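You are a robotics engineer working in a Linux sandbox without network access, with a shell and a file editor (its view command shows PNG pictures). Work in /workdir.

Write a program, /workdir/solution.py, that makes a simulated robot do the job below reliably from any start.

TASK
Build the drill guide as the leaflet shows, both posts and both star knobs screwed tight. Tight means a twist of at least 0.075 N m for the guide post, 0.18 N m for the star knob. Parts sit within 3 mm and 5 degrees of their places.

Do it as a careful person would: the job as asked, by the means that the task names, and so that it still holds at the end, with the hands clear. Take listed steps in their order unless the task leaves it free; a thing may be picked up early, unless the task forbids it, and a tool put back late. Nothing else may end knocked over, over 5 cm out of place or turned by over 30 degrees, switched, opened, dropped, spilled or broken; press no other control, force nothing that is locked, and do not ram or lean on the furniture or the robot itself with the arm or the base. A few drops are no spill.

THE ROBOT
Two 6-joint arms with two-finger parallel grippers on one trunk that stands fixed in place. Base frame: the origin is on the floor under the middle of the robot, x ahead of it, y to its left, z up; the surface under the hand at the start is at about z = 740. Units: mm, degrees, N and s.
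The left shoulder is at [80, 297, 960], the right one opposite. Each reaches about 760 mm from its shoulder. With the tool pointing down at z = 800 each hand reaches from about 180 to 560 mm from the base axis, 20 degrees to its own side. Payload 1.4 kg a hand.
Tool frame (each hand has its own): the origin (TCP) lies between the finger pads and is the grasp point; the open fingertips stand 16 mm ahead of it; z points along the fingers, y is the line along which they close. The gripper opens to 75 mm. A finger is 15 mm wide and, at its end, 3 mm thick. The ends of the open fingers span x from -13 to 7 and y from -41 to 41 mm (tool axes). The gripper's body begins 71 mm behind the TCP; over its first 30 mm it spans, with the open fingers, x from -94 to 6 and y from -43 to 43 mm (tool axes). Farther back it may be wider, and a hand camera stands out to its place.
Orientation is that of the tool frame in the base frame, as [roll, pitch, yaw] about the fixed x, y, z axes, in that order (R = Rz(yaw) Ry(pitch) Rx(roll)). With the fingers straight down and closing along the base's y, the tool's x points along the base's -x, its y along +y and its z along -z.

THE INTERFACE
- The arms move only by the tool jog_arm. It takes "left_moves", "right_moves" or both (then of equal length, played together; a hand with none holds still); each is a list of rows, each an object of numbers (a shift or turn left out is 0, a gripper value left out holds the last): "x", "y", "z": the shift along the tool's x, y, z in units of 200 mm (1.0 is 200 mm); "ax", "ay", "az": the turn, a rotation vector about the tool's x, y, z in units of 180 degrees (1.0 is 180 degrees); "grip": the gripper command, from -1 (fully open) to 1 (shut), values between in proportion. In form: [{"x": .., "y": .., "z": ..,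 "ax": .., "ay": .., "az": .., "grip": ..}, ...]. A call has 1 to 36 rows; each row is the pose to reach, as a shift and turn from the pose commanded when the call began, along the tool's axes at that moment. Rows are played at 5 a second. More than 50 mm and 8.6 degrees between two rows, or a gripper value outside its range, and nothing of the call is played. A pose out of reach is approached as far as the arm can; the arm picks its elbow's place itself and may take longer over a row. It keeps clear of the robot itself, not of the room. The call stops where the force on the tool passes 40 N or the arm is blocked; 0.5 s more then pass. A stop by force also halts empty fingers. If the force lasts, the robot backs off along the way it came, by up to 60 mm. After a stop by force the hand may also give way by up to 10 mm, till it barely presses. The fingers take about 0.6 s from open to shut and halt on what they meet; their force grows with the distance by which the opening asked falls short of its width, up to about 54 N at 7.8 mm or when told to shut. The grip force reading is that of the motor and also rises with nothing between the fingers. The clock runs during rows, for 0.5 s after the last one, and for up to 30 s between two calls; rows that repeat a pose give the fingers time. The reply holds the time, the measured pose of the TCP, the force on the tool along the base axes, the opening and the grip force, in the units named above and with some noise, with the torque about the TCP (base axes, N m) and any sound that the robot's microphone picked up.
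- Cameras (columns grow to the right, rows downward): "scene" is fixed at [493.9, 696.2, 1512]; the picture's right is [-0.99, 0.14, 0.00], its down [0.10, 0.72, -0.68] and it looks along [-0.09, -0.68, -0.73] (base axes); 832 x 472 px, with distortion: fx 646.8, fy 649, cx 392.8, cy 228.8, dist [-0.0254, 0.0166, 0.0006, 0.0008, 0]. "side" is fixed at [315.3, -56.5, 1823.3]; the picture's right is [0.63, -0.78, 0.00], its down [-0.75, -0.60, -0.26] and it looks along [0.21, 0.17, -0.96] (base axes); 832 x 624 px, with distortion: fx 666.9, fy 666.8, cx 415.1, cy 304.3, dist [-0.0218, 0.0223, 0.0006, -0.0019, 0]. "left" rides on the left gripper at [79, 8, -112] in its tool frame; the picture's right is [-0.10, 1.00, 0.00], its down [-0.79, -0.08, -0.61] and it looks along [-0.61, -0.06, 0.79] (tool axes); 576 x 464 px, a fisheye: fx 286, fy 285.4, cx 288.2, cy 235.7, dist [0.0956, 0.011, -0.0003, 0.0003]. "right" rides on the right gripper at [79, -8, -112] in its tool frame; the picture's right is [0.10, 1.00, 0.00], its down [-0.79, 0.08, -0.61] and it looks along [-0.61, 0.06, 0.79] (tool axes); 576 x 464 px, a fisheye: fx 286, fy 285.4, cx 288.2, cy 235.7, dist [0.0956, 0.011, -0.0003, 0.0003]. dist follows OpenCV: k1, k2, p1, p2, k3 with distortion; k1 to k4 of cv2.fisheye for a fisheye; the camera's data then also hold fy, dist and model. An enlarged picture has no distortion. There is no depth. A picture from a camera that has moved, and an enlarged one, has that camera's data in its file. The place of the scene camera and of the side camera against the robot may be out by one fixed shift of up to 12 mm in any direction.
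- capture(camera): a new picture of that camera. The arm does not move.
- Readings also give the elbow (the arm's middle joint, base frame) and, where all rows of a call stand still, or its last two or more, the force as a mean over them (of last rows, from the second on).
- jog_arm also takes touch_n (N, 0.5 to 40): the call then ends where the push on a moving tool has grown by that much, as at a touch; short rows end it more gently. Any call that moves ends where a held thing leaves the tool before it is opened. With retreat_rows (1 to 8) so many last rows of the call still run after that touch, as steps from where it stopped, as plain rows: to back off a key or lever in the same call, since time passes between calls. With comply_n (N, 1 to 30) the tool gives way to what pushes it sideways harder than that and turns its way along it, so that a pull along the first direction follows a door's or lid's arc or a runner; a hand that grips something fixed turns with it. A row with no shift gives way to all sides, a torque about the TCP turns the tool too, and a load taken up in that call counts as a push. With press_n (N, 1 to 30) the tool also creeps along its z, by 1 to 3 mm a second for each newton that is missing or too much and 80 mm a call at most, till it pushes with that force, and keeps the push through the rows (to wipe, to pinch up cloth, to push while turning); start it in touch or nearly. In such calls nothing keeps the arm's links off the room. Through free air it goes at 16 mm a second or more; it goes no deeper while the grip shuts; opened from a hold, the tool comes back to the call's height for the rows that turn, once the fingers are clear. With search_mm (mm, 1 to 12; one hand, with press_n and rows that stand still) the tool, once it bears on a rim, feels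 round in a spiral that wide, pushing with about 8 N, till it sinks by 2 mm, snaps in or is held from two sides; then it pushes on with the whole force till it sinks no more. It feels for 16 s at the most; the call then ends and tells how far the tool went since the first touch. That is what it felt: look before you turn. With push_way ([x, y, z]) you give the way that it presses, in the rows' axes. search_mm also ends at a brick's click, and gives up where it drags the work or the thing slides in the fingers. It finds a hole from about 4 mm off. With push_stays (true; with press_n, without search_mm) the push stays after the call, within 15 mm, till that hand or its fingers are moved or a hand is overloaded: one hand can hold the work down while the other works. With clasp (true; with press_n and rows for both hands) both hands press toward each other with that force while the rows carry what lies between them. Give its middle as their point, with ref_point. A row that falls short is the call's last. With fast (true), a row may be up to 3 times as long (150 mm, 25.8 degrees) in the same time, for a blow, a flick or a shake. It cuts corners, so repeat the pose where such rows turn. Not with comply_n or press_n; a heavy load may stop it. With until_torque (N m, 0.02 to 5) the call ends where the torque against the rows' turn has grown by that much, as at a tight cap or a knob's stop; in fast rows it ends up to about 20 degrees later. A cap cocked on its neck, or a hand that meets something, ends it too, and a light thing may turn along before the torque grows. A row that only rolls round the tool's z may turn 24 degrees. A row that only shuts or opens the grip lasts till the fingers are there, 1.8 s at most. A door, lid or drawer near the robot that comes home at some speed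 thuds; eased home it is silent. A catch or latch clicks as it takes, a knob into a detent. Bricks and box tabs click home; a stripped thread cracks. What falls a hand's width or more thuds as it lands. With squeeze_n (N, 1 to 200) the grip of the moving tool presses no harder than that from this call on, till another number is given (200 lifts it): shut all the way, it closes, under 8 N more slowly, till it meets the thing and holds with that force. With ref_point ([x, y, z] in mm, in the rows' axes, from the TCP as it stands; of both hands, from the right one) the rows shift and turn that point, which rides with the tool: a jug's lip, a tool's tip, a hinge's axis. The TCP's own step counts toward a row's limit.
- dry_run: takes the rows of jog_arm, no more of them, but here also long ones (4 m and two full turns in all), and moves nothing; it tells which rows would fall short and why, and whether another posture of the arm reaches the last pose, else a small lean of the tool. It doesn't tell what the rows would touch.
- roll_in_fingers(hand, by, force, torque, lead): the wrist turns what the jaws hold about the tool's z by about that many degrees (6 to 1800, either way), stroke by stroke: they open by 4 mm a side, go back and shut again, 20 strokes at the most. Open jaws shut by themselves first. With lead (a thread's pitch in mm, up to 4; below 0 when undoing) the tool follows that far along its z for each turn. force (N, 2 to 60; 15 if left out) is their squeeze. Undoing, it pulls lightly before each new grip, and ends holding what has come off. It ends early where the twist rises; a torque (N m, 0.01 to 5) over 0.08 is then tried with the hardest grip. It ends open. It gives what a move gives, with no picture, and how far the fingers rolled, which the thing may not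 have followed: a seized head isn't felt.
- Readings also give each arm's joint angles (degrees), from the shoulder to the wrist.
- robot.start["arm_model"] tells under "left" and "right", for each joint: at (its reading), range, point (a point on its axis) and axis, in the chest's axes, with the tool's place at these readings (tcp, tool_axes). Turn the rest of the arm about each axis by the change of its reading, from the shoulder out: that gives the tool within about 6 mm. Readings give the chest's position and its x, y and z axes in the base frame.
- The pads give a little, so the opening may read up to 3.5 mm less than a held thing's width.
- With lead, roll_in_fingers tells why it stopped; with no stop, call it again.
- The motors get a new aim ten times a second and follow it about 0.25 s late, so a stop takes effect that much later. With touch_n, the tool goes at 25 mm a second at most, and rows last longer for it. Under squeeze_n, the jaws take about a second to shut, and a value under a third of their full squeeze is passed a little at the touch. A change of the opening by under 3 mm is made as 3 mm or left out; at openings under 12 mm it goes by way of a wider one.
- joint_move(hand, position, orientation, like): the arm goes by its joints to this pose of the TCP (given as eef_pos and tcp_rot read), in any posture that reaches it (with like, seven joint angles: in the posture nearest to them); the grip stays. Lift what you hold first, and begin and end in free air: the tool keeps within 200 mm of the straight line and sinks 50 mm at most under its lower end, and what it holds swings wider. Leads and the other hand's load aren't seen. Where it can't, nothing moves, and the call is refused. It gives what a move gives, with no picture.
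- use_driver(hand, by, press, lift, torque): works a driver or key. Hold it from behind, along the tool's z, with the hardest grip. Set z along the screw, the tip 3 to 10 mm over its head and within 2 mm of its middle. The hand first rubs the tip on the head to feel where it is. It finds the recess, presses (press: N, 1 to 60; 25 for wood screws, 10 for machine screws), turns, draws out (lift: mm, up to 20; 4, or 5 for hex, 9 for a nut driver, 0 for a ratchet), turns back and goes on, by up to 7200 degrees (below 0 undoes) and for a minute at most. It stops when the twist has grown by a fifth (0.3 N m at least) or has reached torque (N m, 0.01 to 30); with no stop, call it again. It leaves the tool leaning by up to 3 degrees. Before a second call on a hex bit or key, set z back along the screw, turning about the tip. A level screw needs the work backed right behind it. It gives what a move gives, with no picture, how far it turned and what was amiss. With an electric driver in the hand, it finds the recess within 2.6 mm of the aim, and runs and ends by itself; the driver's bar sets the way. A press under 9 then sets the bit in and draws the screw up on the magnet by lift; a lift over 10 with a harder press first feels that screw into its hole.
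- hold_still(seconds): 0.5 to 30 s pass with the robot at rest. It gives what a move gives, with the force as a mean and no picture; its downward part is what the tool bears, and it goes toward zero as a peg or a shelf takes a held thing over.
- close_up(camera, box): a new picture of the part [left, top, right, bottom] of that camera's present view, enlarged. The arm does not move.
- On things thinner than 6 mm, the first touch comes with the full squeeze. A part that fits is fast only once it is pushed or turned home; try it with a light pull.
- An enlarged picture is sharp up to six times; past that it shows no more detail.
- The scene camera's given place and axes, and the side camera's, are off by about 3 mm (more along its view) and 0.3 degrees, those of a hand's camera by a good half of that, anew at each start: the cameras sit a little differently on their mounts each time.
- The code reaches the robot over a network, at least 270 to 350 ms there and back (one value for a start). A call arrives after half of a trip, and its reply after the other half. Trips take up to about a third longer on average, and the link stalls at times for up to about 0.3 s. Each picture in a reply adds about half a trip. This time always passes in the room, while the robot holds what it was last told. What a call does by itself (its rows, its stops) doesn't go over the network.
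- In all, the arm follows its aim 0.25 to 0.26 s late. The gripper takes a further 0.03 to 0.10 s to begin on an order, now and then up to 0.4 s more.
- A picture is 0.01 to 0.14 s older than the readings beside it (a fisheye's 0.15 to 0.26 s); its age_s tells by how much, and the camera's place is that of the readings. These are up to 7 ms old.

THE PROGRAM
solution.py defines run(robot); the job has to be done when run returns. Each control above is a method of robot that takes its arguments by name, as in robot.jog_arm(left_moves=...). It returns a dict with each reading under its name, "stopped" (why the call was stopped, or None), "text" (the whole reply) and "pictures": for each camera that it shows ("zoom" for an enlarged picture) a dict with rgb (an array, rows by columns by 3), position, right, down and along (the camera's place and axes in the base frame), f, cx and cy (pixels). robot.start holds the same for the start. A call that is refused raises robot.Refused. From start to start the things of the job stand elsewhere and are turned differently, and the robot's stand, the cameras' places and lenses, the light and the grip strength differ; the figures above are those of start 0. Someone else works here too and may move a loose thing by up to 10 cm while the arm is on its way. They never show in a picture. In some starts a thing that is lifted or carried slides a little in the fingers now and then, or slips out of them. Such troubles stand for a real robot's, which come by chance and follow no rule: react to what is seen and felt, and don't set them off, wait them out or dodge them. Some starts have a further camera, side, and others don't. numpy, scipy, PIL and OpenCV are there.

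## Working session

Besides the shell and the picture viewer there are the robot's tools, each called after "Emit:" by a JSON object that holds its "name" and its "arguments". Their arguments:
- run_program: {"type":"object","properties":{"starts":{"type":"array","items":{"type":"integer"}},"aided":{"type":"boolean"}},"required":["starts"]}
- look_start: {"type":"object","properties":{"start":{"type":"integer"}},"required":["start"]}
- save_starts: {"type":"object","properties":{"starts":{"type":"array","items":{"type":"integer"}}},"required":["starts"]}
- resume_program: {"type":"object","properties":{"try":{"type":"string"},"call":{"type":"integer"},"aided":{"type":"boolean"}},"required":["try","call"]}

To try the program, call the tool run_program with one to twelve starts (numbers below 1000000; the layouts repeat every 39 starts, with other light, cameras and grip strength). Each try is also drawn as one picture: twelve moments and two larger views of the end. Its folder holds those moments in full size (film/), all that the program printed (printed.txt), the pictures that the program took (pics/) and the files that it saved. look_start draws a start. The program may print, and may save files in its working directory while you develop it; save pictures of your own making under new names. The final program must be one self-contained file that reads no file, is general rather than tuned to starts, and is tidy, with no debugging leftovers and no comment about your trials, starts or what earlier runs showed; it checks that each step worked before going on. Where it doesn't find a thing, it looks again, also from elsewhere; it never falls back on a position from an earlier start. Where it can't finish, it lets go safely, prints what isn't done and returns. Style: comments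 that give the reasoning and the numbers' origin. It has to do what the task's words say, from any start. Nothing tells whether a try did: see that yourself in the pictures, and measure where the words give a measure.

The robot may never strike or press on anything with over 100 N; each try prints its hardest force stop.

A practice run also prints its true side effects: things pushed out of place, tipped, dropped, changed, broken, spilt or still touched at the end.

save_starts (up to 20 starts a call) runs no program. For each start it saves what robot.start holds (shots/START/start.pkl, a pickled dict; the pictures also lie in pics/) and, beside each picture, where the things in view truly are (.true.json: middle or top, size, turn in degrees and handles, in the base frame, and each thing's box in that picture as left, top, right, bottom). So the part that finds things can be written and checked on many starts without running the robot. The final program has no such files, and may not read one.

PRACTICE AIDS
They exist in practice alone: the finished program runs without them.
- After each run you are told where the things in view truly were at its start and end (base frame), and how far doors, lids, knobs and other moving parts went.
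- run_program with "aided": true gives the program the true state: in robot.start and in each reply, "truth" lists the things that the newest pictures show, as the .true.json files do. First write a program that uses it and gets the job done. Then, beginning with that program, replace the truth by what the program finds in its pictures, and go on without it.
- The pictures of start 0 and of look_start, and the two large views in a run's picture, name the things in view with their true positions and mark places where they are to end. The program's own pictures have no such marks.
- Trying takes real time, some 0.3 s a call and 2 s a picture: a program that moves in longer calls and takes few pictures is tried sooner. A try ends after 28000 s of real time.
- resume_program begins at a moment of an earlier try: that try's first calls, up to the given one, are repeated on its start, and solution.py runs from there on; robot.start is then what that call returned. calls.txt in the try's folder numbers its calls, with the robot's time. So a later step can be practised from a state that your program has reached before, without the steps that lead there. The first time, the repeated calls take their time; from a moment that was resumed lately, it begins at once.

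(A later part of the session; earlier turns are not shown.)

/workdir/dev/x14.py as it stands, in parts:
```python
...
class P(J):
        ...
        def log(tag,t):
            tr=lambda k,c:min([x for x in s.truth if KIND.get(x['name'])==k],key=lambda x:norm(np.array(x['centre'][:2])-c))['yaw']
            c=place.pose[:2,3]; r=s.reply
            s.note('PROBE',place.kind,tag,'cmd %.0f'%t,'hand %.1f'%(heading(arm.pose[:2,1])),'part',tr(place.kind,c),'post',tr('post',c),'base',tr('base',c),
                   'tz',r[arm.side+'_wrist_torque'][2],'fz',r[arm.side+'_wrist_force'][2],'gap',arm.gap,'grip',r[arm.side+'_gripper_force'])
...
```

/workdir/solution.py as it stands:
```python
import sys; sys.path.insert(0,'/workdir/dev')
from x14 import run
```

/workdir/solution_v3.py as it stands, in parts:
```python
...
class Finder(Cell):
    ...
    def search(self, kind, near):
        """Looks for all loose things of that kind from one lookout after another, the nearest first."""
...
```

Emit:
{"name": "run_program", "arguments": {"starts": [150,151,152,153,144,154,155,156], "aided": true}}

```text
start 150: the program ran to its end; ended at 1160 s after 587 calls; force stops 0; side effects: none; picture: runs/047_start150/film.png
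truly, at the start (base frame, mm): drill guide base middle [415.0, -54.0, 753.0], turned -91.0 degrees; centre insert middle [444.0, 120.0, 752.0], turned -106.0 degrees; drill bush middle [641.0, 43.0, 770.0], turned -62.0 degrees; spring seat middle [366.0, 165.0, 747.0], turned -84.0 degrees; return spring middle [412.0, 218.0, 767.0], turned -86.0 degrees; spring seat middle [472.0, 218.0, 747.0], turned -74.0 degrees; return spring middle [368.0, 214.0, 767.0], turned -59.0 degrees; chuck carriage middle [616.0, -136.0, 806.0], turned -95.0 degrees; top yoke middle [358.0, -247.0, 748.0], turned -97.0 degrees; guide post middle [582.0, 153.0, 836.0], turned 28.0 degrees; star knob middle [359.0, -372.0, 750.0], turned 2.0 degrees; guide post middle [613.0, 96.0, 836.0], turned 28.0 degrees; star knob middle [542.0, -262.0, 750.0], turned -40.0 degrees; carriage rest middle [616.0, -136.0, 776.0], turned -95.0 degrees; post rack middle [613.0, 96.0, 757.0], turned -62.0 degrees
truly, at the end (base frame, mm): drill guide base middle [365.0, -4.0, 753.0], turned -94.0 degrees; centre insert middle [444.0, 120.0, 752.0], turned -106.0 degrees; drill bush middle [641.0, 43.0, 770.0], turned -62.0 degrees; spring seat middle [366.0, 165.0, 747.0], turned -84.0 degrees; return spring middle [412.0, 218.0, 767.0], turned -86.0 degrees; spring seat middle [472.0, 218.0, 747.0], turned -74.0 degrees; return spring middle [368.0, 214.0, 767.0], turned -59.0 degrees; chuck carriage middle [616.0, -136.0, 806.0], turned -95.0 degrees; top yoke middle [365.0, -4.0, 914.0], turned -94.0 degrees; guide post middle [361.0, -64.0, 843.0], turned -23.0 degrees; star knob middle [361.0, -64.0, 932.0], turned 2.0 degrees; guide post middle [369.0, 56.0, 843.0], turned 16.0 degrees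; star knob middle [542.0, -262.0, 750.0], turned -40.0 degrees

start 151: the program ran to its end; ended at 1539 s after 775 calls; force stops 0; side effects: none; picture: runs/047_start151/film.png
truly, at the start (base frame, mm): drill guide base middle [434.0, 82.0, 753.0], turned -116.0 degrees; centre insert middle [457.0, 230.0, 752.0], turned -92.0 degrees; drill bush middle [636.0, 219.0, 770.0], turned -92.0 degrees; spring seat middle [488.0, 310.0, 747.0], turned -80.0 degrees; return spring middle [340.0, 215.0, 767.0], turned -89.0 degrees; spring seat middle [410.0, 367.0, 747.0], turned -80.0 degrees; return spring middle [336.0, 351.0, 767.0], turned -91.0 degrees; chuck carriage middle [592.0, -58.0, 806.0], turned -76.0 degrees; top yoke middle [460.0, -114.0, 748.0], turned -92.0 degrees; guide post middle [640.0, 344.0, 836.0], turned -2.0 degrees; star knob middle [347.0, -198.0, 750.0], turned -38.0 degrees; guide post middle [638.0, 279.0, 836.0], turned -2.0 degrees; star knob middle [424.0, -302.0, 750.0], turned 9.0 degrees; post rack middle [638.0, 279.0, 757.0], turned -92.0 degrees; carriage rest middle [592.0, -58.0, 776.0], turned -76.0 degrees
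truly, at the end (base frame, mm): drill guide base middle [425.0, -109.0, 753.0], turned -166.0 degrees; centre insert middle [457.0, 230.0, 752.0], turned -92.0 degrees; drill bush middle [636.0, 219.0, 770.0], turned -92.0 degrees; spring seat middle [488.0, 310.0, 747.0], turned -80.0 degrees; return spring middle [340.0, 215.0, 767.0], turned -89.0 degrees; spring seat middle [410.0, 367.0, 747.0], turned -80.0 degrees; return spring middle [336.0, 351.0, 767.0], turned -91.0 degrees; chuck carriage middle [592.0, -58.0, 806.0], turned -76.0 degrees; top yoke middle [425.0, -110.0, 914.0], turned -166.0 degrees; guide post middle [483.0, -95.0, 843.0], turned -116.0 degrees; star knob middle [347.0, -198.0, 750.0], turned -38.0 degrees; guide post middle [367.0, -123.0, 843.0], turned -137.0 degrees; star knob middle [367.0, -123.0, 932.0], turned -73.0 degrees; post rack middle [638.0, 279.0, 757.0], turned -92.0 degrees
Trying again: the yoke is no longer where it was
Trying again: the fingers did not close on the knob
Trying again: the base is no longer where it was
Trying again: the fingers did not close on the knob
Trying again: the fingers did not close on the knob
Trying again: the fingers did not close on the knob
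Trying again: the fingers did not close on the knob
Trying again: the fingers did not close on the knob

start 152: the program ran to its end; ended at 1216 s after 578 calls; force stops 0; side effects: none; picture: runs/047_start152/film.png
truly, at the start (base frame, mm): drill guide base middle [439.0, 22.0, 753.0], turned -111.0 degrees; centre insert middle [506.0, 179.0, 752.0], turned -85.0 degrees; drill bush middle [599.0, 125.0, 770.0], turned -100.0 degrees; spring seat middle [407.0, 245.0, 747.0], turned -70.0 degrees; return spring middle [413.0, 194.0, 767.0], turned -89.0 degrees; spring seat middle [474.0, 332.0, 747.0], turned -76.0 degrees; return spring middle [404.0, 348.0, 767.0], turned -121.0 degrees; chuck carriage middle [608.0, -225.0, 806.0], turned -86.0 degrees; top yoke middle [413.0, -168.0, 748.0], turned -83.0 degrees; guide post middle [620.0, 248.0, 836.0], turned -10.0 degrees; star knob middle [420.0, -334.0, 750.0], turned 26.0 degrees; guide post middle [609.0, 184.0, 836.0], turned -10.0 degrees; star knob middle [489.0, -253.0, 750.0], turned 12.0 degrees; post rack middle [609.0, 184.0, 757.0], turned -100.0 degrees; carriage rest middle [608.0, -225.0, 776.0], turned -86.0 degrees
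truly, at the end (base frame, mm): drill guide base middle [346.0, 16.0, 753.0], turned -95.0 degrees; centre insert middle [506.0, 179.0, 752.0], turned -85.0 degrees; drill bush middle [599.0, 125.0, 770.0], turned -100.0 degrees; spring seat middle [407.0, 245.0, 747.0], turned -70.0 degrees; return spring middle [413.0, 194.0, 767.0], turned -89.0 degrees; spring seat middle [474.0, 332.0, 747.0], turned -76.0 degrees; return spring middle [404.0, 348.0, 767.0], turned -121.0 degrees; chuck carriage middle [608.0, -225.0, 806.0], turned -86.0 degrees; top yoke middle [346.0, 15.0, 914.0], turned -95.0 degrees; guide post middle [351.0, 76.0, 843.0], turned -65.0 degrees; star knob middle [341.0, -44.0, 932.0], turned 4.0 degrees; guide post middle [341.0, -44.0, 843.0], turned -65.0 degrees; star knob middle [489.0, -253.0, 750.0], turned 12.0 degrees; carriage rest middle [608.0, -225.0, 776.0], turned -86.0 degrees; post rack middle [609.0, 184.0, 757.0], turned -100.0 degrees

start 153: the program ran to its end; ended at 1199 s after 612 calls; force stops 0; side effects: none; picture: runs/047_start153/film.png
truly, at the start (base frame, mm): drill guide base middle [455.0, 0.0, 753.0], turned -91.0 degrees; centre insert middle [347.0, 48.0, 752.0], turned -56.0 degrees; drill bush middle [644.0, 145.0, 770.0], turned -73.0 degrees; spring seat middle [465.0, 149.0, 747.0], turned -96.0 degrees; return spring middle [363.0, 185.0, 767.0], turned -103.0 degrees; spring seat middle [524.0, 175.0, 747.0], turned -114.0 degrees; return spring middle [430.0, 270.0, 767.0], turned -71.0 degrees; chuck carriage middle [652.0, -243.0, 806.0], turned -113.0 degrees; top yoke middle [357.0, -255.0, 748.0], turned -48.0 degrees; guide post middle [608.0, 265.0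, 836.0], turned 17.0 degrees; star knob middle [470.0, -247.0, 750.0], turned -33.0 degrees; guide post middle [626.0, 203.0, 836.0], turned 17.0 degrees; star knob middle [544.0, -352.0, 750.0], turned -28.0 degrees; carriage rest middle [652.0, -243.0, 776.0], turned -113.0 degrees
truly, at the end (base frame, mm): drill guide base middle [456.0, 1.0, 753.0], turned -94.0 degrees; centre insert middle [347.0, 48.0, 752.0], turned -56.0 degrees; drill bush middle [644.0, 145.0, 770.0], turned -73.0 degrees; spring seat middle [465.0, 149.0, 747.0], turned -96.0 degrees; return spring middle [363.0, 185.0, 767.0], turned -103.0 degrees; spring seat middle [524.0, 175.0, 747.0], turned -114.0 degrees; return spring middle [430.0, 270.0, 767.0], turned -71.0 degrees; chuck carriage middle [652.0, -243.0, 806.0], turned -113.0 degrees; top yoke middle [456.0, 0.0, 914.0], turned -95.0 degrees; guide post middle [452.0, -59.0, 843.0], turned -44.0 degrees; star knob middle [470.0, -247.0, 750.0], turned -33.0 degrees; guide post middle [461.0, 60.0, 843.0], turned -14.0 degrees; star knob middle [452.0, -59.0, 932.0], turned -65.0 degrees; carriage rest middle [652.0, -243.0, 776.0], turned -113.0 degrees; post rack middle [626.0, 202.0, 757.0], turned -73.0 degrees

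start 144: the program ran to its end; ended at 666 s after 323 calls; force stops 0; side effects: none; picture: runs/047_start144/film.png
truly, at the start (base frame, mm): drill guide base middle [402.0, 1.0, 753.0], turned -92.0 degrees; centre insert middle [492.0, 173.0, 752.0], turned -80.0 degrees; drill bush middle [639.0, 90.0, 770.0], turned -102.0 degrees; spring seat middle [410.0, 271.0, 747.0], turned -125.0 degrees; return spring middle [333.0, 185.0, 767.0], turned -117.0 degrees; spring seat middle [399.0, 366.0, 747.0], turned -71.0 degrees; return spring middle [556.0, 342.0, 767.0], turned -122.0 degrees; chuck carriage middle [557.0, -162.0, 806.0], turned -90.0 degrees; top yoke middle [419.0, -200.0, 748.0], turned -91.0 degrees; guide post middle [665.0, 213.0, 836.0], turned -12.0 degrees; star knob middle [468.0, -360.0, 750.0], turned 8.0 degrees; guide post middle [651.0, 149.0, 836.0], turned -12.0 degrees; star knob middle [520.0, -327.0, 750.0], turned -31.0 degrees; carriage rest middle [557.0, -162.0, 776.0], turned -90.0 degrees
truly, at the end (base frame, mm): drill guide base middle [359.0, 1.0, 753.0], turned -90.0 degrees; centre insert middle [360.0, 1.0, 757.0], turned -77.0 degrees; drill bush middle [360.0, 1.0, 765.0], turned -133.0 degrees; spring seat middle [410.0, 271.0, 747.0], turned -125.0 degrees; return spring middle [333.0, 185.0, 767.0], turned -117.0 degrees; spring seat middle [399.0, 366.0, 747.0], turned -71.0 degrees; return spring middle [556.0, 342.0, 767.0], turned -122.0 degrees; chuck carriage middle [557.0, -162.0, 806.0], turned -90.0 degrees; top yoke middle [419.0, -200.0, 748.0], turned -91.0 degrees; guide post middle [733.0, 196.0, 821.0], turned -10.0 degrees; star knob middle [468.0, -360.0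, 750.0], turned 8.0 degrees; guide post middle [651.0, 149.0, 836.0], turned -12.0 degrees; star knob middle [520.0, -327.0, 750.0], turned -31.0 degrees; carriage rest middle [557.0, -162.0, 776.0], turned -90.0 degrees
Trying again: the bush was dropped
Trying again: the bush was dropped
Trying again: the post was dropped
Trying again: the post is no longer where it was
Trying again: the post can't be brought to its place from where it seems to be
Trying again: the post can't be brought to its place from where it seems to be
Trying again: the post can't be brought to its place from where it seems to be
Trying again: the post can't be brought to its place from where it seems to be
Trying again: the post can't be brought to its place from where it seems to be
Trying again: the post is no longer where it was
Trying again: the post can't be brought to its place from where it seems to be

start 154: the program ran to its end; ended at 426 s after 270 calls; force stops 0; side effects: none; picture: runs/047_start154/film.png
truly, at the start (base frame, mm): drill guide base middle [467.0, 44.0, 753.0], turned -83.0 degrees; centre insert middle [533.0, 196.0, 752.0], turned -80.0 degrees; drill bush middle [659.0, 198.0, 770.0], turned -76.0 degrees; spring seat middle [523.0, 265.0, 747.0], turned -57.0 degrees; return spring middle [382.0, 247.0, 767.0], turned -108.0 degrees; spring seat middle [449.0, 254.0, 747.0], turned -117.0 degrees; return spring middle [460.0, 195.0, 767.0], turned -63.0 degrees; chuck carriage middle [640.0, -82.0, 806.0], turned -58.0 degrees; top yoke middle [483.0, -202.0, 748.0], turned -79.0 degrees; guide post middle [628.0, 319.0, 836.0], turned 14.0 degrees; star knob middle [381.0, -331.0, 750.0], turned 18.0 degrees; guide post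 middle [644.0, 256.0, 836.0], turned 14.0 degrees; star knob middle [627.0, -327.0, 750.0], turned -23.0 degrees; carriage rest middle [640.0, -82.0, 776.0], turned -58.0 degrees
truly, at the end (base frame, mm): drill guide base middle [362.0, 2.0, 753.0], turned -89.0 degrees; centre insert middle [363.0, 1.0, 757.0], turned -140.0 degrees; drill bush middle [363.0, 1.0, 765.0], turned -97.0 degrees; spring seat middle [523.0, 265.0, 747.0], turned -57.0 degrees; return spring middle [382.0, 247.0, 767.0], turned -108.0 degrees; spring seat middle [449.0, 254.0, 747.0], turned -117.0 degrees; return spring middle [460.0, 195.0, 767.0], turned -63.0 degrees; chuck carriage middle [640.0, -82.0, 806.0], turned -58.0 degrees; top yoke middle [483.0, -202.0, 748.0], turned -79.0 degrees; guide post middle [364.0, -58.0, 847.0], turned -129.0 degrees; star knob middle [381.0, -331.0, 750.0], turned 18.0 degrees; guide post middle [645.0, 264.0, 836.0], turned 16.0 degrees; star knob middle [627.0, -327.0, 750.0], turned -23.0 degrees; post rack middle [644.0, 256.0, 757.0], turned -76.0 degrees
Trying again: the bush was dropped
Trying again: the bush was dropped
Trying again: the bush would not go in
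Trying again: the post was dropped
Trying again: the post was dropped

start 155: the program ran to its end; ended at 667 s after 341 calls; force stops 0; side effects: none; picture: runs/047_start155/film.png
truly, at the start (base frame, mm): drill guide base middle [408.0, -22.0, 753.0], turned -106.0 degrees; centre insert middle [387.0, 140.0, 752.0], turned -89.0 degrees; drill bush middle [570.0, 18.0, 770.0], turned -108.0 degrees; spring seat middle [384.0, 199.0, 747.0], turned -110.0 degrees; return spring middle [312.0, 196.0, 767.0], turned -109.0 degrees; spring seat middle [462.0, 237.0, 747.0], turned -125.0 degrees; return spring middle [490.0, 141.0, 767.0], turned -82.0 degrees; chuck carriage middle [630.0, -207.0, 806.0], turned -65.0 degrees; top yoke middle [476.0, -250.0, 748.0], turned -105.0 degrees; guide post middle [610.0, 137.0, 836.0], turned -18.0 degrees; star knob middle [370.0, -236.0, 750.0], turned 18.0 degrees; guide post middle [589.0, 75.0, 836.0], turned -18.0 degrees; star knob middle [382.0, -287.0, 750.0], turned 13.0 degrees; carriage rest middle [630.0, -207.0, 776.0], turned -65.0 degrees; post rack middle [589.0, 75.0, 757.0], turned -108.0 degrees
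truly, at the end (base frame, mm): drill guide base middle [360.0, -1.0, 753.0], turned -88.0 degrees; centre insert middle [360.0, -1.0, 757.0], turned -79.0 degrees; drill bush middle [360.0, 0.0, 765.0], turned -102.0 degrees; spring seat middle [384.0, 199.0, 747.0], turned -110.0 degrees; return spring middle [312.0, 196.0, 767.0], turned -109.0 degrees; spring seat middle [462.0, 237.0, 747.0], turned -125.0 degrees; return spring middle [490.0, 141.0, 767.0], turned -82.0 degrees; chuck carriage middle [630.0, -207.0, 806.0], turned -65.0 degrees; top yoke middle [476.0, -250.0, 748.0], turned -105.0 degrees; guide post middle [362.0, -61.0, 847.0], turned 52.0 degrees; star knob middle [370.0, -236.0, 750.0], turned 18.0 degrees; guide post middle [588.0, 74.0, 836.0], turned -18.0 degrees; star knob middle [382.0, -287.0, 750.0], turned 13.0 degrees; carriage rest middle [630.0, -207.0, 776.0], turned -65.0 degrees
Trying again: the bush was dropped
Trying again: the bush was dropped
Trying again: the post was dropped
Trying again: the post did not come between the fingers
Trying again: the post is no longer where it was
Trying again: the post is no longer where it was
Trying again: the post is no longer where it was
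Trying again: the post is no longer where it was
Trying again: the post is no longer where it was
Trying again: the post is no longer where it was

start 156: the program ran to its end; ended at 1080 s after 583 calls; force stops 0; side effects: none; picture: runs/047_start156/film.png
truly, at the start (base frame, mm): drill guide base middle [474.0, 3.0, 753.0], turned -98.0 degrees; centre insert middle [495.0, 184.0, 752.0], turned -59.0 degrees; drill bush middle [682.0, 202.0, 770.0], turned -81.0 degrees; spring seat middle [429.0, 233.0, 747.0], turned -120.0 degrees; return spring middle [371.0, 208.0, 767.0], turned -65.0 degrees; spring seat middle [440.0, 293.0, 747.0], turned -62.0 degrees; return spring middle [362.0, 322.0, 767.0], turned -71.0 degrees; chuck carriage middle [700.0, -139.0, 806.0], turned -65.0 degrees; top yoke middle [442.0, -204.0, 748.0], turned -111.0 degrees; guide post middle [664.0, 325.0, 836.0], turned 9.0 degrees; star knob middle [541.0, -185.0, 750.0], turned 31.0 degrees; guide post middle [673.0, 261.0, 836.0], turned 9.0 degrees; star knob middle [506.0, -314.0, 750.0], turned 0.0 degrees; post rack middle [673.0, 261.0, 757.0], turned -81.0 degrees
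truly, at the end (base frame, mm): drill guide base middle [361.0, 0.0, 753.0], turned -91.0 degrees; centre insert middle [361.0, -1.0, 757.0], turned -110.0 degrees; drill bush middle [361.0, 0.0, 765.0], turned -144.0 degrees; spring seat middle [429.0, 233.0, 747.0], turned -120.0 degrees; return spring middle [371.0, 208.0, 767.0], turned -65.0 degrees; spring seat middle [440.0, 293.0, 747.0], turned -62.0 degrees; return spring middle [362.0, 322.0, 767.0], turned -71.0 degrees; chuck carriage middle [700.0, -139.0, 806.0], turned -65.0 degrees; top yoke middle [442.0, -204.0, 748.0], turned -111.0 degrees; guide post middle [752.0, 363.0, 765.0], turned -74.0 degrees; star knob middle [541.0, -185.0, 750.0], turned 31.0 degrees; guide post middle [822.0, 278.0, 746.0], turned -39.0 degrees; star knob middle [506.0, -314.0, 750.0], turned 0.0 degrees
Trying again: the bush was dropped
Trying again: the bush was dropped
Trying again: the post was dropped
Trying again: the post was dropped
Trying again: the post is no longer where it was
Trying again: the post can't be brought to its place from where it seems to be
Trying again: the post is nowhere to be seen
Trying again: the post can't be brought to its place from where it seems to be
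Trying again: the post is no longer where it was
Trying again: the post is nowhere to be seen
Trying again: the post can't be brought to its place from where it seems to be
```

```bash
cd /workdir; cp solution_v3.py solution.py; cat > /tmp/pr.py <<'EOF'
import re,sys
for n in (150,151,152,153):
    rows={}
    for l in open(f'/workdir/runs/047_start{n}/log.txt'):
        m=re.search(r'PROBE (\w+) (\w+) cmd (\S+) hand (\S+) part (\S+) post (\S+) base (\S+) tz (\S+) fz (\S+) gap (\S+) grip (\S+)',l)
        if m: rows.setdefault(m[1],[]).append((m[2],)+tuple(float(x) for x in m.groups()[2:]))
    for k,v in rows.items():
        w=lambda a:(a+180)%360-180
        rel=lambda r:r[3]-(r[5] if k=='post' else r[4])
        r0=rel(v[0]); b0=v[0][5]
        print(n,k,'grip',v[1][9],'gap',v[1][8],'open',v[0][6],'shut',v[1][6])
        for tag in('undo','redo'):
            print('  ',tag,' '.join('%d:%.2f'%(w(rel(r)-r0),r[6]) for r in v if r[0]==tag))
        print('   base turned',min(w(r[5]-b0) for r in v),max(w(r[5]-b0) for r in v))
EOF
python3 /tmp/pr.py
```

```text
150 post grip 55.0 gap 11.1 open -0.02 shut 0.0
   undo 0:0.00 0:-0.06 0:-0.11 0:-0.10 0:-0.13 2:-0.17 3:-0.14 5:-0.13 6:-0.13 8:-0.17 10:-0.13 12:-0.09 13:-0.12 15:-0.10 18:-0.09 20:-0.09 21:-0.07 24:-0.04 26:-0.09 28:-0.04 30:-0.03 32:-0.06 34:-0.04 36:-0.07 38:-0.02 40:-0.04
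   redo 39:0.03 37:0.00 35:0.05 33:0.03 31:0.03 29:0.02 27:0.03 25:0.03 23:0.10 22:0.07 19:0.05 18:0.04 17:0.08 15:0.12 14:0.09 12:0.12 11:0.11 10:0.08 8:0.13 7:0.12 6:0.12 4:0.14 3:0.14 1:0.16 0:0.14 0:0.18 0:0.16 0:0.17 0:0.17 0:0.15 0:0.09 0:0.08 0:0.09 0:0.10 0:0.15 0:0.10 0:0.17 0:0.18 0:0.11 0:0.19
   base turned 0.0 0.0
150 knob grip 55.2 gap 24.4 open 0.06 shut -0.09
   undo 0:-0.12 1:-0.29 2:-0.41 4:-0.40 6:-0.35 8:-0.34 10:-0.32 13:-0.28 14:-0.25 16:-0.23 19:-0.22 21:-0.21 23:-0.18 25:-0.13 27:-0.12 30:-0.12 32:-0.08 34:-0.08 36:-0.09 39:-0.06 41:-0.10 43:-0.10 45:-0.09 47:-0.04 49:-0.08 51:-0.07
   redo 50:0.03 49:0.05 47:0.03 45:0.06 43:0.06 41:0.08 39:0.11 37:0.09 35:0.11 34:0.14 32:0.09 30:0.12 28:0.15 27:0.13 25:0.15 24:0.20 22:0.19 20:0.23 18:0.27 17:0.27 15:0.26 13:0.32 11:0.34 10:0.34 8:0.38 6:0.41 4:0.45 3:0.41 1:0.47 -1:0.50 -2:0.51 -4:0.57 -6:0.61 -8:0.62 -9:0.65 -11:0.68 -13:0.69 -15:0.76 -17:0.71 -18:0.83
   base turned 0.0 0.0
151 post grip 51.6 gap 11.0 open 0.02 shut 0.0
   undo -1:-0.02 0:-0.18 2:-0.15 4:-0.16 5:-0.14 7:-0.16 9:-0.15 11:-0.14 13:-0.12 15:-0.10 17:-0.08 19:-0.05 21:-0.11 23:-0.05 25:-0.07 27:-0.03 29:-0.02 31:-0.01 33:-0.08 35:-0.03 37:-0.07 39:-0.08 41:-0.04 44:-0.03 46:-0.06 48:0.03
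   redo 47:0.04 45:0.03 43:0.01 41:0.04 39:0.02 37:0.03 35:0.11 33:0.05 31:0.07 30:0.04 28:0.09 26:0.05 24:0.04 22:0.04 20:0.04 19:0.09 17:0.06 16:0.10 14:0.08 13:0.05 12:0.12 10:0.15 8:0.14 7:0.15 5:0.16 4:0.11 2:0.13 1:0.13 -1:0.15 -1:0.12 -1:0.18 -1:0.14 -1:0.17 -1:0.10 -1:0.11 -1:0.02 -1:0.12 -1:0.15 -1:0.11 -1:0.18
   base turned 0.0 0.0
151 knob grip 51.7 gap 25.2 open 0.01 shut 0.16
   undo 0:0.24 0:0.13 0:-0.06 0:-0.17 0:-0.35 1:-0.48 2:-0.46 4:-0.44 5:-0.40 7:-0.40 9:-0.36 11:-0.31 13:-0.28 16:-0.29 18:-0.25 20:-0.22 22:-0.19 24:-0.16 26:-0.17 28:-0.23 30:-0.17 32:-0.14 34:-0.12 36:-0.06 38:-0.08 40:-0.08 -16:0.11 -16:-0.08 -16:-0.02 -16:0.06 -16:0.15 -15:0.14 -15:0.17 -16:0.02 -15:-0.13 -15:-0.32 -14:-0.43 -14:-0.58 -13:-0.62 -12:-0.61 -10:-0.49 -9:-0.60 -6:-0.56 -4:-0.56 -2:-0.52 -1:-0.48 1:-0.57 3:-0.43 6:-0.45 6:-0.41 9:-0.40 11:-0.30
   redo 40:0.06 38:0.12 37:0.12 35:0.11 34:0.16 32:0.18 30:0.17 28:0.20 27:0.21 25:0.23 23:0.25 21:0.27 19:0.28 17:0.32 16:0.33 14:0.30 12:0.41 10:0.42 8:0.43 7:0.44 5:0.53 3:0.52 2:0.52 0:0.52 -1:0.58 -2:0.42 -3:0.55 -4:0.46 -5:0.61 -7:0.64 -8:0.53 -8:0.65 -10:0.71 -11:0.62 -12:0.60 -12:0.65 -13:0.67 -14:0.51 -14:0.58 -14:0.66 11:-0.02 11:0.13 11:0.28 10:0.41 8:0.42 7:0.44 5:0.48 3:0.48 1:0.65 0:0.53 -2:0.58 -4:0.60 -5:0.66 -7:0.67 -8:0.54 -8:0.56 -10:0.73 -11:0.69 -12:0.72 -13:0.75 -14:0.65 -14:0.71 -15:0.43 -15:0.35 -16:0.57 -16:0.61 -17:0.74 -18:0.82 -19:0.74 -19:0.81 -20:0.81 -22:0.89 -23:0.87 -24:0.96 -25:0.66 -25:0.69 -26:0.74 -26:0.60 -26:0.77 -26:0.63
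   base turned -75.0 0.0
152 post grip 59.9 gap 11.0 open -0.01 shut -0.02
   undo 0:-0.07 0:-0.13 2:-0.15 3:-0.16 5:-0.15 7:-0.11 9:-0.14 11:-0.12 13:-0.14 15:-0.12 17:-0.09 19:-0.07 21:-0.08 23:-0.11 25:-0.09 27:-0.10 29:-0.06 31:-0.08 33:-0.03 35:-0.05 38:-0.07 39:-0.09 42:-0.06 44:-0.02 46:-0.08 48:-0.02
   redo 47:0.04 45:0.02 43:0.01 41:-0.01 39:-0.01 37:-0.03 35:0.01 33:0.00 31:0.02 29:0.01 28:0.03 26:0.01 24:0.06 22:0.04 21:0.04 19:0.09 17:0.02 15:0.09 13:0.07 11:0.07 9:0.10 8:0.11 6:0.11 4:0.11 2:0.17 0:0.13 0:0.18 0:0.23 0:0.24 0:0.22 0:0.24 0:0.21 0:0.21 0:0.16 0:0.16 0:0.17 0:0.19 0:0.22 0:0.21 0:0.23
   base turned 0.0 0.0
152 knob grip 59.9 gap 26.1 open 0.01 shut -0.01
   undo 0:-0.09 1:-0.25 1:-0.44 1:-0.55 3:-0.56 5:-0.57 6:-0.58 8:-0.53 10:-0.49 12:-0.46 14:-0.52 17:-0.41 19:-0.39 21:-0.36 24:-0.33 26:-0.29 28:-0.28 30:-0.29 32:-0.23 35:-0.16 37:-0.19 39:-0.19 41:-0.18 44:-0.12 46:-0.11 48:-0.13
   redo 48:0.02 47:0.07 48:-0.04 47:0.06 46:0.10 44:0.09 42:0.13 40:0.14 39:0.17 37:0.16 35:0.24 33:0.19 32:0.22 30:0.25 28:0.26 26:0.32 24:0.33 23:0.32 21:0.36 20:0.41 18:0.42 16:0.48 14:0.54 13:0.50 12:0.53 10:0.70 8:0.63 7:0.63 5:0.67 3:0.70 1:0.76 -1:0.73 -2:0.73 -4:0.80 -6:0.79 -8:0.85 -9:0.88 -11:0.89 -12:0.67 -12:0.78
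   base turned -2.0 3.0
153 post grip 53.0 gap 11.0 open 0.04 shut -0.04
   undo 0:-0.01 0:-0.10 1:-0.16 3:-0.17 5:-0.15 6:-0.12 8:-0.15 10:-0.12 12:-0.08 14:-0.11 15:-0.09 18:-0.12 19:-0.06 21:-0.04 24:-0.03 25:-0.04 28:-0.05 30:-0.03 31:-0.05 33:-0.05 35:-0.04 37:0.00 39:0.00 41:-0.01 43:-0.05 45:-0.01
   redo 44:0.00 42:0.03 40:0.02 38:0.04 36:0.05 34:0.03 32:0.04 30:0.01 28:0.04 27:-0.02 25:0.01 23:0.06 21:0.07 20:0.10 18:0.08 16:0.05 14:0.05 12:0.09 11:0.09 8:0.13 7:0.10 5:0.14 3:0.14 2:0.16 0:0.12 0:0.17 0:0.17 0:0.19 0:0.20 0:0.13 0:0.18 0:0.12 0:0.19 0:0.10 0:0.12 0:0.17 0:0.19 0:0.21 0:0.20 0:0.20
   base turned 0.0 0.0
153 knob grip 53.4 gap 25.2 open 0.02 shut 0.09
   undo 1:0.19 0:0.09 1:-0.10 0:-0.25 1:-0.36 2:-0.39 4:-0.38 6:-0.35 8:-0.33 10:-0.32 12:-0.31 14:-0.25 16:-0.25 18:-0.25 20:-0.20 22:-0.21 24:-0.18 26:-0.15 29:-0.13 31:-0.11 33:-0.12 35:-0.10 37:-0.10 39:-0.06 41:-0.05 43:-0.09
   redo 42:0.03 40:0.06 38:0.12 36:0.09 34:0.10 33:0.09 31:0.14 29:0.16 27:0.13 25:0.12 23:0.18 22:0.18 20:0.19 18:0.22 16:0.29 14:0.26 12:0.30 11:0.34 9:0.41 7:0.37 5:0.40 4:0.34 2:0.43 0:0.45 -2:0.54 -3:0.55 -5:0.52 -7:0.58 -9:0.59 -10:0.63 -12:0.64 -14:0.63 -15:0.65 -17:0.80 -18:0.78 -20:0.83 -22:0.84 -23:0.80 -24:0.74 -26:0.91
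   base turned -2.0 0.0
```

```bash
cd /workdir; grep -vE "  fit |PROBE|  try|plausible" runs/047_start151/log.txt | awk '/===== yoke/{f=1} f' | cut -c1-190 | grep -vE "stroke 24 1[0-9][0-9] False" | head -120
```

```text
321   625 ===== yoke
321   625 plan yoke right -0.94 (-40, 10, None, 0)
321   625 travel left 2 15 [ 330.  400. 1030.] 18
322   630 travel right 1 8 [ 457.23 -113.68  809.68] 18
326   637    TRUTH moved yoke [509. -45. 748.] tilt 0 yaw -90.0
328   639 FAILED the yoke is no longer where it was
328   639 travel right 1 9 [ 360. -215. 1030.] 18
332   642    yoke believed [508.47 -43.15 748.02] foot 740.0 lean 0.0 true [509. -45. 748.] [740. 756.] 0 -90.0
332   642 plan yoke right -6.99 (-50, 36, None, 0)
332   642 travel right 1 12 [503.02 -47.63 809.49] 18
341   658    yoke believed [507.57 -43.97 748.  ] foot 740.0 lean 0.0 true [509. -45. 748.] [740. 756.] 0 -90.0
341   658 at grasp [ 0.02  0.96  0.23 -0.06  0.04  0.11] [-4.2 -2.6  0.1] err [-2.18  0.12  2.6 ]
342   660 closed 69.8 36.6 [0.89 0.05 1.76]
344   662 lifted 69.8 [ 1.99  0.82 -2.59] [ 0.45 -0.06  0.09 -0.52 -0.2  -0.36]
344   662    yoke believed [505.54 -43.82 793.07] foot 785.1 lean 0.3 true [506. -46. 792.] [784. 801.] 0 -90.0
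344   662 travel right 2 10 [336.25  -4.53 974.84] 18
347   666 travel left 2 11 [ 205.03   88.91 1059.42] 18
348   672 viewpoint 0.39 [ 63.47 -30.58 117.58  50.38 108.18  17.06]
354   674   seen [-2.16 -0.89 37.1 ] [-0.19  0.13 -0.81] F [-0.1  1.2  0.7] gap 69.8
355   678     step 6 1.53 7.20
356   679     step 3.8 0.50 3.28
357   680     step 2.4 0.95 2.31
358   682     step 1.2 1.07 0.15
359   683     step 9 0.52 7.99
360   684     step 6 0.55 6.99
361   685     step 3.8 0.45 4.75
362   686     step 2.4 0.44 1.53
362   686   hover [ 0.07  0.27 28.23] [-0.1   0.23  0.15] F [-0.7 -0.4 -1.5] gap 69.8
363   690   lower 36.27 [  0.1    0.6  -29.3    0.31  -0.26   0.06] [-0.89 -0.82  3.99]
363   690   down [ 0.11 -0.19 -0.98] [-0.33 -0.05  0.18] F [-0.89 -0.82  3.99] gap 69.8
365   690   checked [ 0.23 -0.23  0.64] [-0.53 -0.12  0.35] F [-0.89 -0.82  3.99] gap 69.8
369   695 released [1.43 0.  ] [0.06 0.2  0.54] [342, -2] z906 t0 y-90
369   695 ===== knob
369   695 plan knob right -0.68 (180, 10, None, 0)
369   695 travel left 2 11 [ 330.  400. 1030.] 18
370   701 travel right 2 13 [ 421.49 -298.99  813.82] 18
378   711    knob believed [ 422.95 -300.2   749.97] foot 740.1 lean 0.0 true [ 424. -302.  750.] [740. 760.] 0 9.0
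378   711 at grasp [ 0.19  0.44 -1.04  0.14  0.02  0.17] [-1.8  0.4  1.1] err [-1.1   2.29  1.23]
379   714 closed 27.8 34.6 [-1.44  0.14  0.39]
381   716 lifted 27.8 [ 0.18  0.13 -1.65] [-0.03 -0.1  -1.96  0.07  0.27  0.04]
381   716    knob believed [ 423.31 -300.66  795.77] foot 785.9 lean 0.5 true [ 424. -302.  795.] [785. 805.] 0 9.0
381   716 travel right 2 11 [339.23 -62.71 976.78] 18
384   720 travel left 1 12 [ 268.64   45.58 1014.88] 18
385   725 viewpoint 0.42 [ 44.51 -24.64 132.07  17.13  75.83 -11.2 ]
389   727   seen [-0.48  1.3  20.39] [ 0.22 -0.11 -0.36] F [ 0.4  0.1 -0.1] gap 27.8
390   730     step 6 1.35 5.43
391   731     step 3.8 0.25 3.98
392   733     step 2.4 0.45 3.17
392   733   hover [ 0.44 -0.09 13.87] [-0.07 -0.22  0.04] F [0.4 0.  0.7] gap 27.8
393   735   lower 15.69 [-0.3  -0.1  -8.2  -0.01 -0.14 -0.01] [1.86 1.58 4.98]
393   735   down [0.75 0.33 5.73] [ 0.03 -0.13 -0.03] F [1.86 1.58 4.98] gap 27.8
395   735   checked [ 0.93 -0.13  6.14] [-0.04  0.3  -0.23] F [1.86 1.58 4.98] gap 27.8
399   740 released [1.48] [0.7  6.25 0.57] [341, -62] z928 t0 y70
399   740 sweep right 10 110 140
399   740 travel left 1 12 [ 330.  400. 1030.] 18
400   746 travel right 1 5 [ 340.34  -64.27 1002.27] 18
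401   750 travel left 2 15 [ 187.68   38.1  1022.41] 18
402   755 viewpoint -0.27 [ 77.1  -29.18 130.8   29.94 122.27  23.26]
452   885    TRUTH moved knob [341. -62. 934.] tilt 0 yaw 116.0
482   966    STOP jog_arm stopped in row 11 (right hand): the torque grew by the amount asked; the commanded pose is now the measured on
482   966 stroke 24 79 True -0.09 dz -0.5 gap 27.8 left 1.26 [341, -62] z922 t0 y55 [342, -2] z740 t0 y-90
488   976    STOP jog_arm stopped in row 3 (right hand): the torque grew by the amount asked; the commanded pose is now the measured one
488   976 stroke 24 6 True -0.11 dz 0.0 gap 24.7 left 0.81 [342, -62] z922 t0 y45 [342, -2] z740 t0 y-90
491   977   home? 0.37 0.57
495   986 stroke 24 64 False 0.13 dz -3.4 gap 27.4 left 0.61 [341, -62] z922 t0 y31 [342, -2] z740 t0 y-90
500   996 stroke 24 64 False 0.12 dz -2.5 gap 16.6 left 0.82 [341, -63] z922 t0 y30 [342, -3] z740 t0 y-91
502  1000 screwed [0.35 0.64 0.21] [341, -63] z922 t0 y30
502  1000 travel right 1 6 [338.09 -64.63 996.67] 18
506  1009    TRUTH moved post [346.  57. 843.] tilt 0 yaw -42.0
559  1094    TRUTH moved yoke [347.  -4. 914.] tilt 0 yaw -94.0
559  1094    TRUTH moved base [347.  -4. 753.] tilt 0 yaw -94.0
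559  1094    TRUTH moved post [351.  56. 843.] tilt 0 yaw -44.0
563  1100    TRUTH moved post [355.  56. 843.] tilt 0 yaw -45.0
564  1102    TRUTH moved yoke [351.  -5. 914.] tilt 0 yaw -97.0
564  1102    TRUTH moved base [351.  -4. 753.] tilt 0 yaw -97.0
564  1102    TRUTH moved knob [344. -64. 932.] tilt 0 yaw 16.0
565  1104    TRUTH moved post [359.  55. 843.] tilt 0 yaw -47.0
568  1108    TRUTH moved yoke [356.  -6. 914.] tilt 0 yaw -101.0
568  1108    TRUTH moved base [356.  -5. 753.] tilt 0 yaw -101.0
568  1108    TRUTH moved post [367.  54. 843.] tilt 0 yaw -50.0
569  1110    TRUTH moved post [345. -65. 843.] tilt 0 yaw -72.0
570  1112    TRUTH moved post [371.  52. 843.] tilt 0 yaw -52.0
571  1113    TRUTH moved yoke [360.  -9. 914.] tilt 0 yaw -105.0
571  1113    TRUTH moved base [360.  -9. 753.] tilt 0 yaw -105.0
571  1113    TRUTH moved post [375.  49. 843.] tilt 0 yaw -55.0
573  1116    TRUTH moved yoke [363. -12. 914.] tilt 0 yaw -107.0
573  1116    TRUTH moved knob [345. -68. 932.] tilt 0 yaw -1.0
573  1116    TRUTH moved post [380.  47. 843.] tilt 0 yaw -57.0
575  1119 sweep right 10 110 140
575  1119 travel left 2 15 [ 330.  400. 1030.] 18
576  1124 travel right 1 8 [340.24 -66.05 996.67] 18
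577  1128 travel left 1 12 [ 158.5    57.45 1078.  ] 18
578  1133 viewpoint -0.3 [ 79.32 -25.01 109.49  58.31 118.81  30.3 ]
583  1139    TRUTH moved post [346. -69. 843.] tilt 0 yaw -77.0
584  1140    TRUTH moved base [365. -12. 754.] tilt 0 yaw -106.0
584  1140    TRUTH moved knob [349. -69. 933.] tilt 0 yaw 1.0
585  1141    TRUTH moved post [350. -70. 843.] tilt 0 yaw -75.0
586  1143    TRUTH moved yoke [370. -12. 915.] tilt 1 yaw -103.0
586  1143    TRUTH moved knob [356. -70. 934.] tilt 1 yaw 3.0
586  1143    TRUTH moved post [355. -71. 845.] tilt 1 yaw -74.0
587  1145    STOP jog_arm stopped in row 3 (right hand): the torque grew by the amount asked; the commanded pose is now the measured one
587  1145    TRUTH moved yoke [368.  -8. 915.] tilt 1 yaw -111.0
587  1145    TRUTH moved base [366.  -7. 754.] tilt 1 yaw -111.0
587  1145    TRUTH moved post [388.  49. 843.] tilt 1 yaw -61.0
587  1145 stroke 24 5 True 0.1 dz -1.3 gap 25.9 left 0.65 [347, -63] z922 t1 y-5 [366, -7] z740 t1 y-111
590  1148    TRUTH moved knob [348. -65. 932.] tilt 0 yaw -3.0
592  1151    TRUTH moved base [370. -10. 753.] tilt 0 yaw -107.0
592  1151    TRUTH moved knob [353. -66. 933.] tilt 0 yaw -1.0
592  1151    TRUTH moved post [353. -67. 843.] tilt 0 yaw -77.0
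595  1155    TRUTH moved yoke [380. -15. 914.] tilt 0 yaw -101.0
595  1155    TRUTH moved base [379. -14. 753.] tilt 0 yaw -101.0
595  1155    TRUTH moved knob [368. -73. 932.] tilt 0 yaw 5.0
595  1155    TRUTH moved post [390.  45. 843.] tilt 0 yaw -51.0
595  1155    TRUTH moved post [368. -73. 843.] tilt 0 yaw -71.0
596  1157    STOP jog_arm stopped in row 3 (right hand): the torque grew by the amount asked; the commanded pose is now the measured one
596  1157 stroke 24 4 True -0.1 dz -0.4 gap 27.8 left 0.63 [368, -74] z922 t0 y6 [378, -15] z740 t0 y-100
599  1158   home? 0.62 0.27
604  1168 stroke 24 62 False 0.49 dz -3.1 gap 26.0 left 0.63 [369, -74] z922 t0 y6 [379, -15] z740 t0 y-100
605  1171    TRUTH moved yoke [367. -25. 914.] tilt 0 yaw -89.0
605  1171    TRUTH moved base [366. -25. 753.] tilt 0 yaw -89.0
```

```bash
cd /workdir; cmp solution.py runs/046_start300/solution.py && echo same
```

```text
same
```

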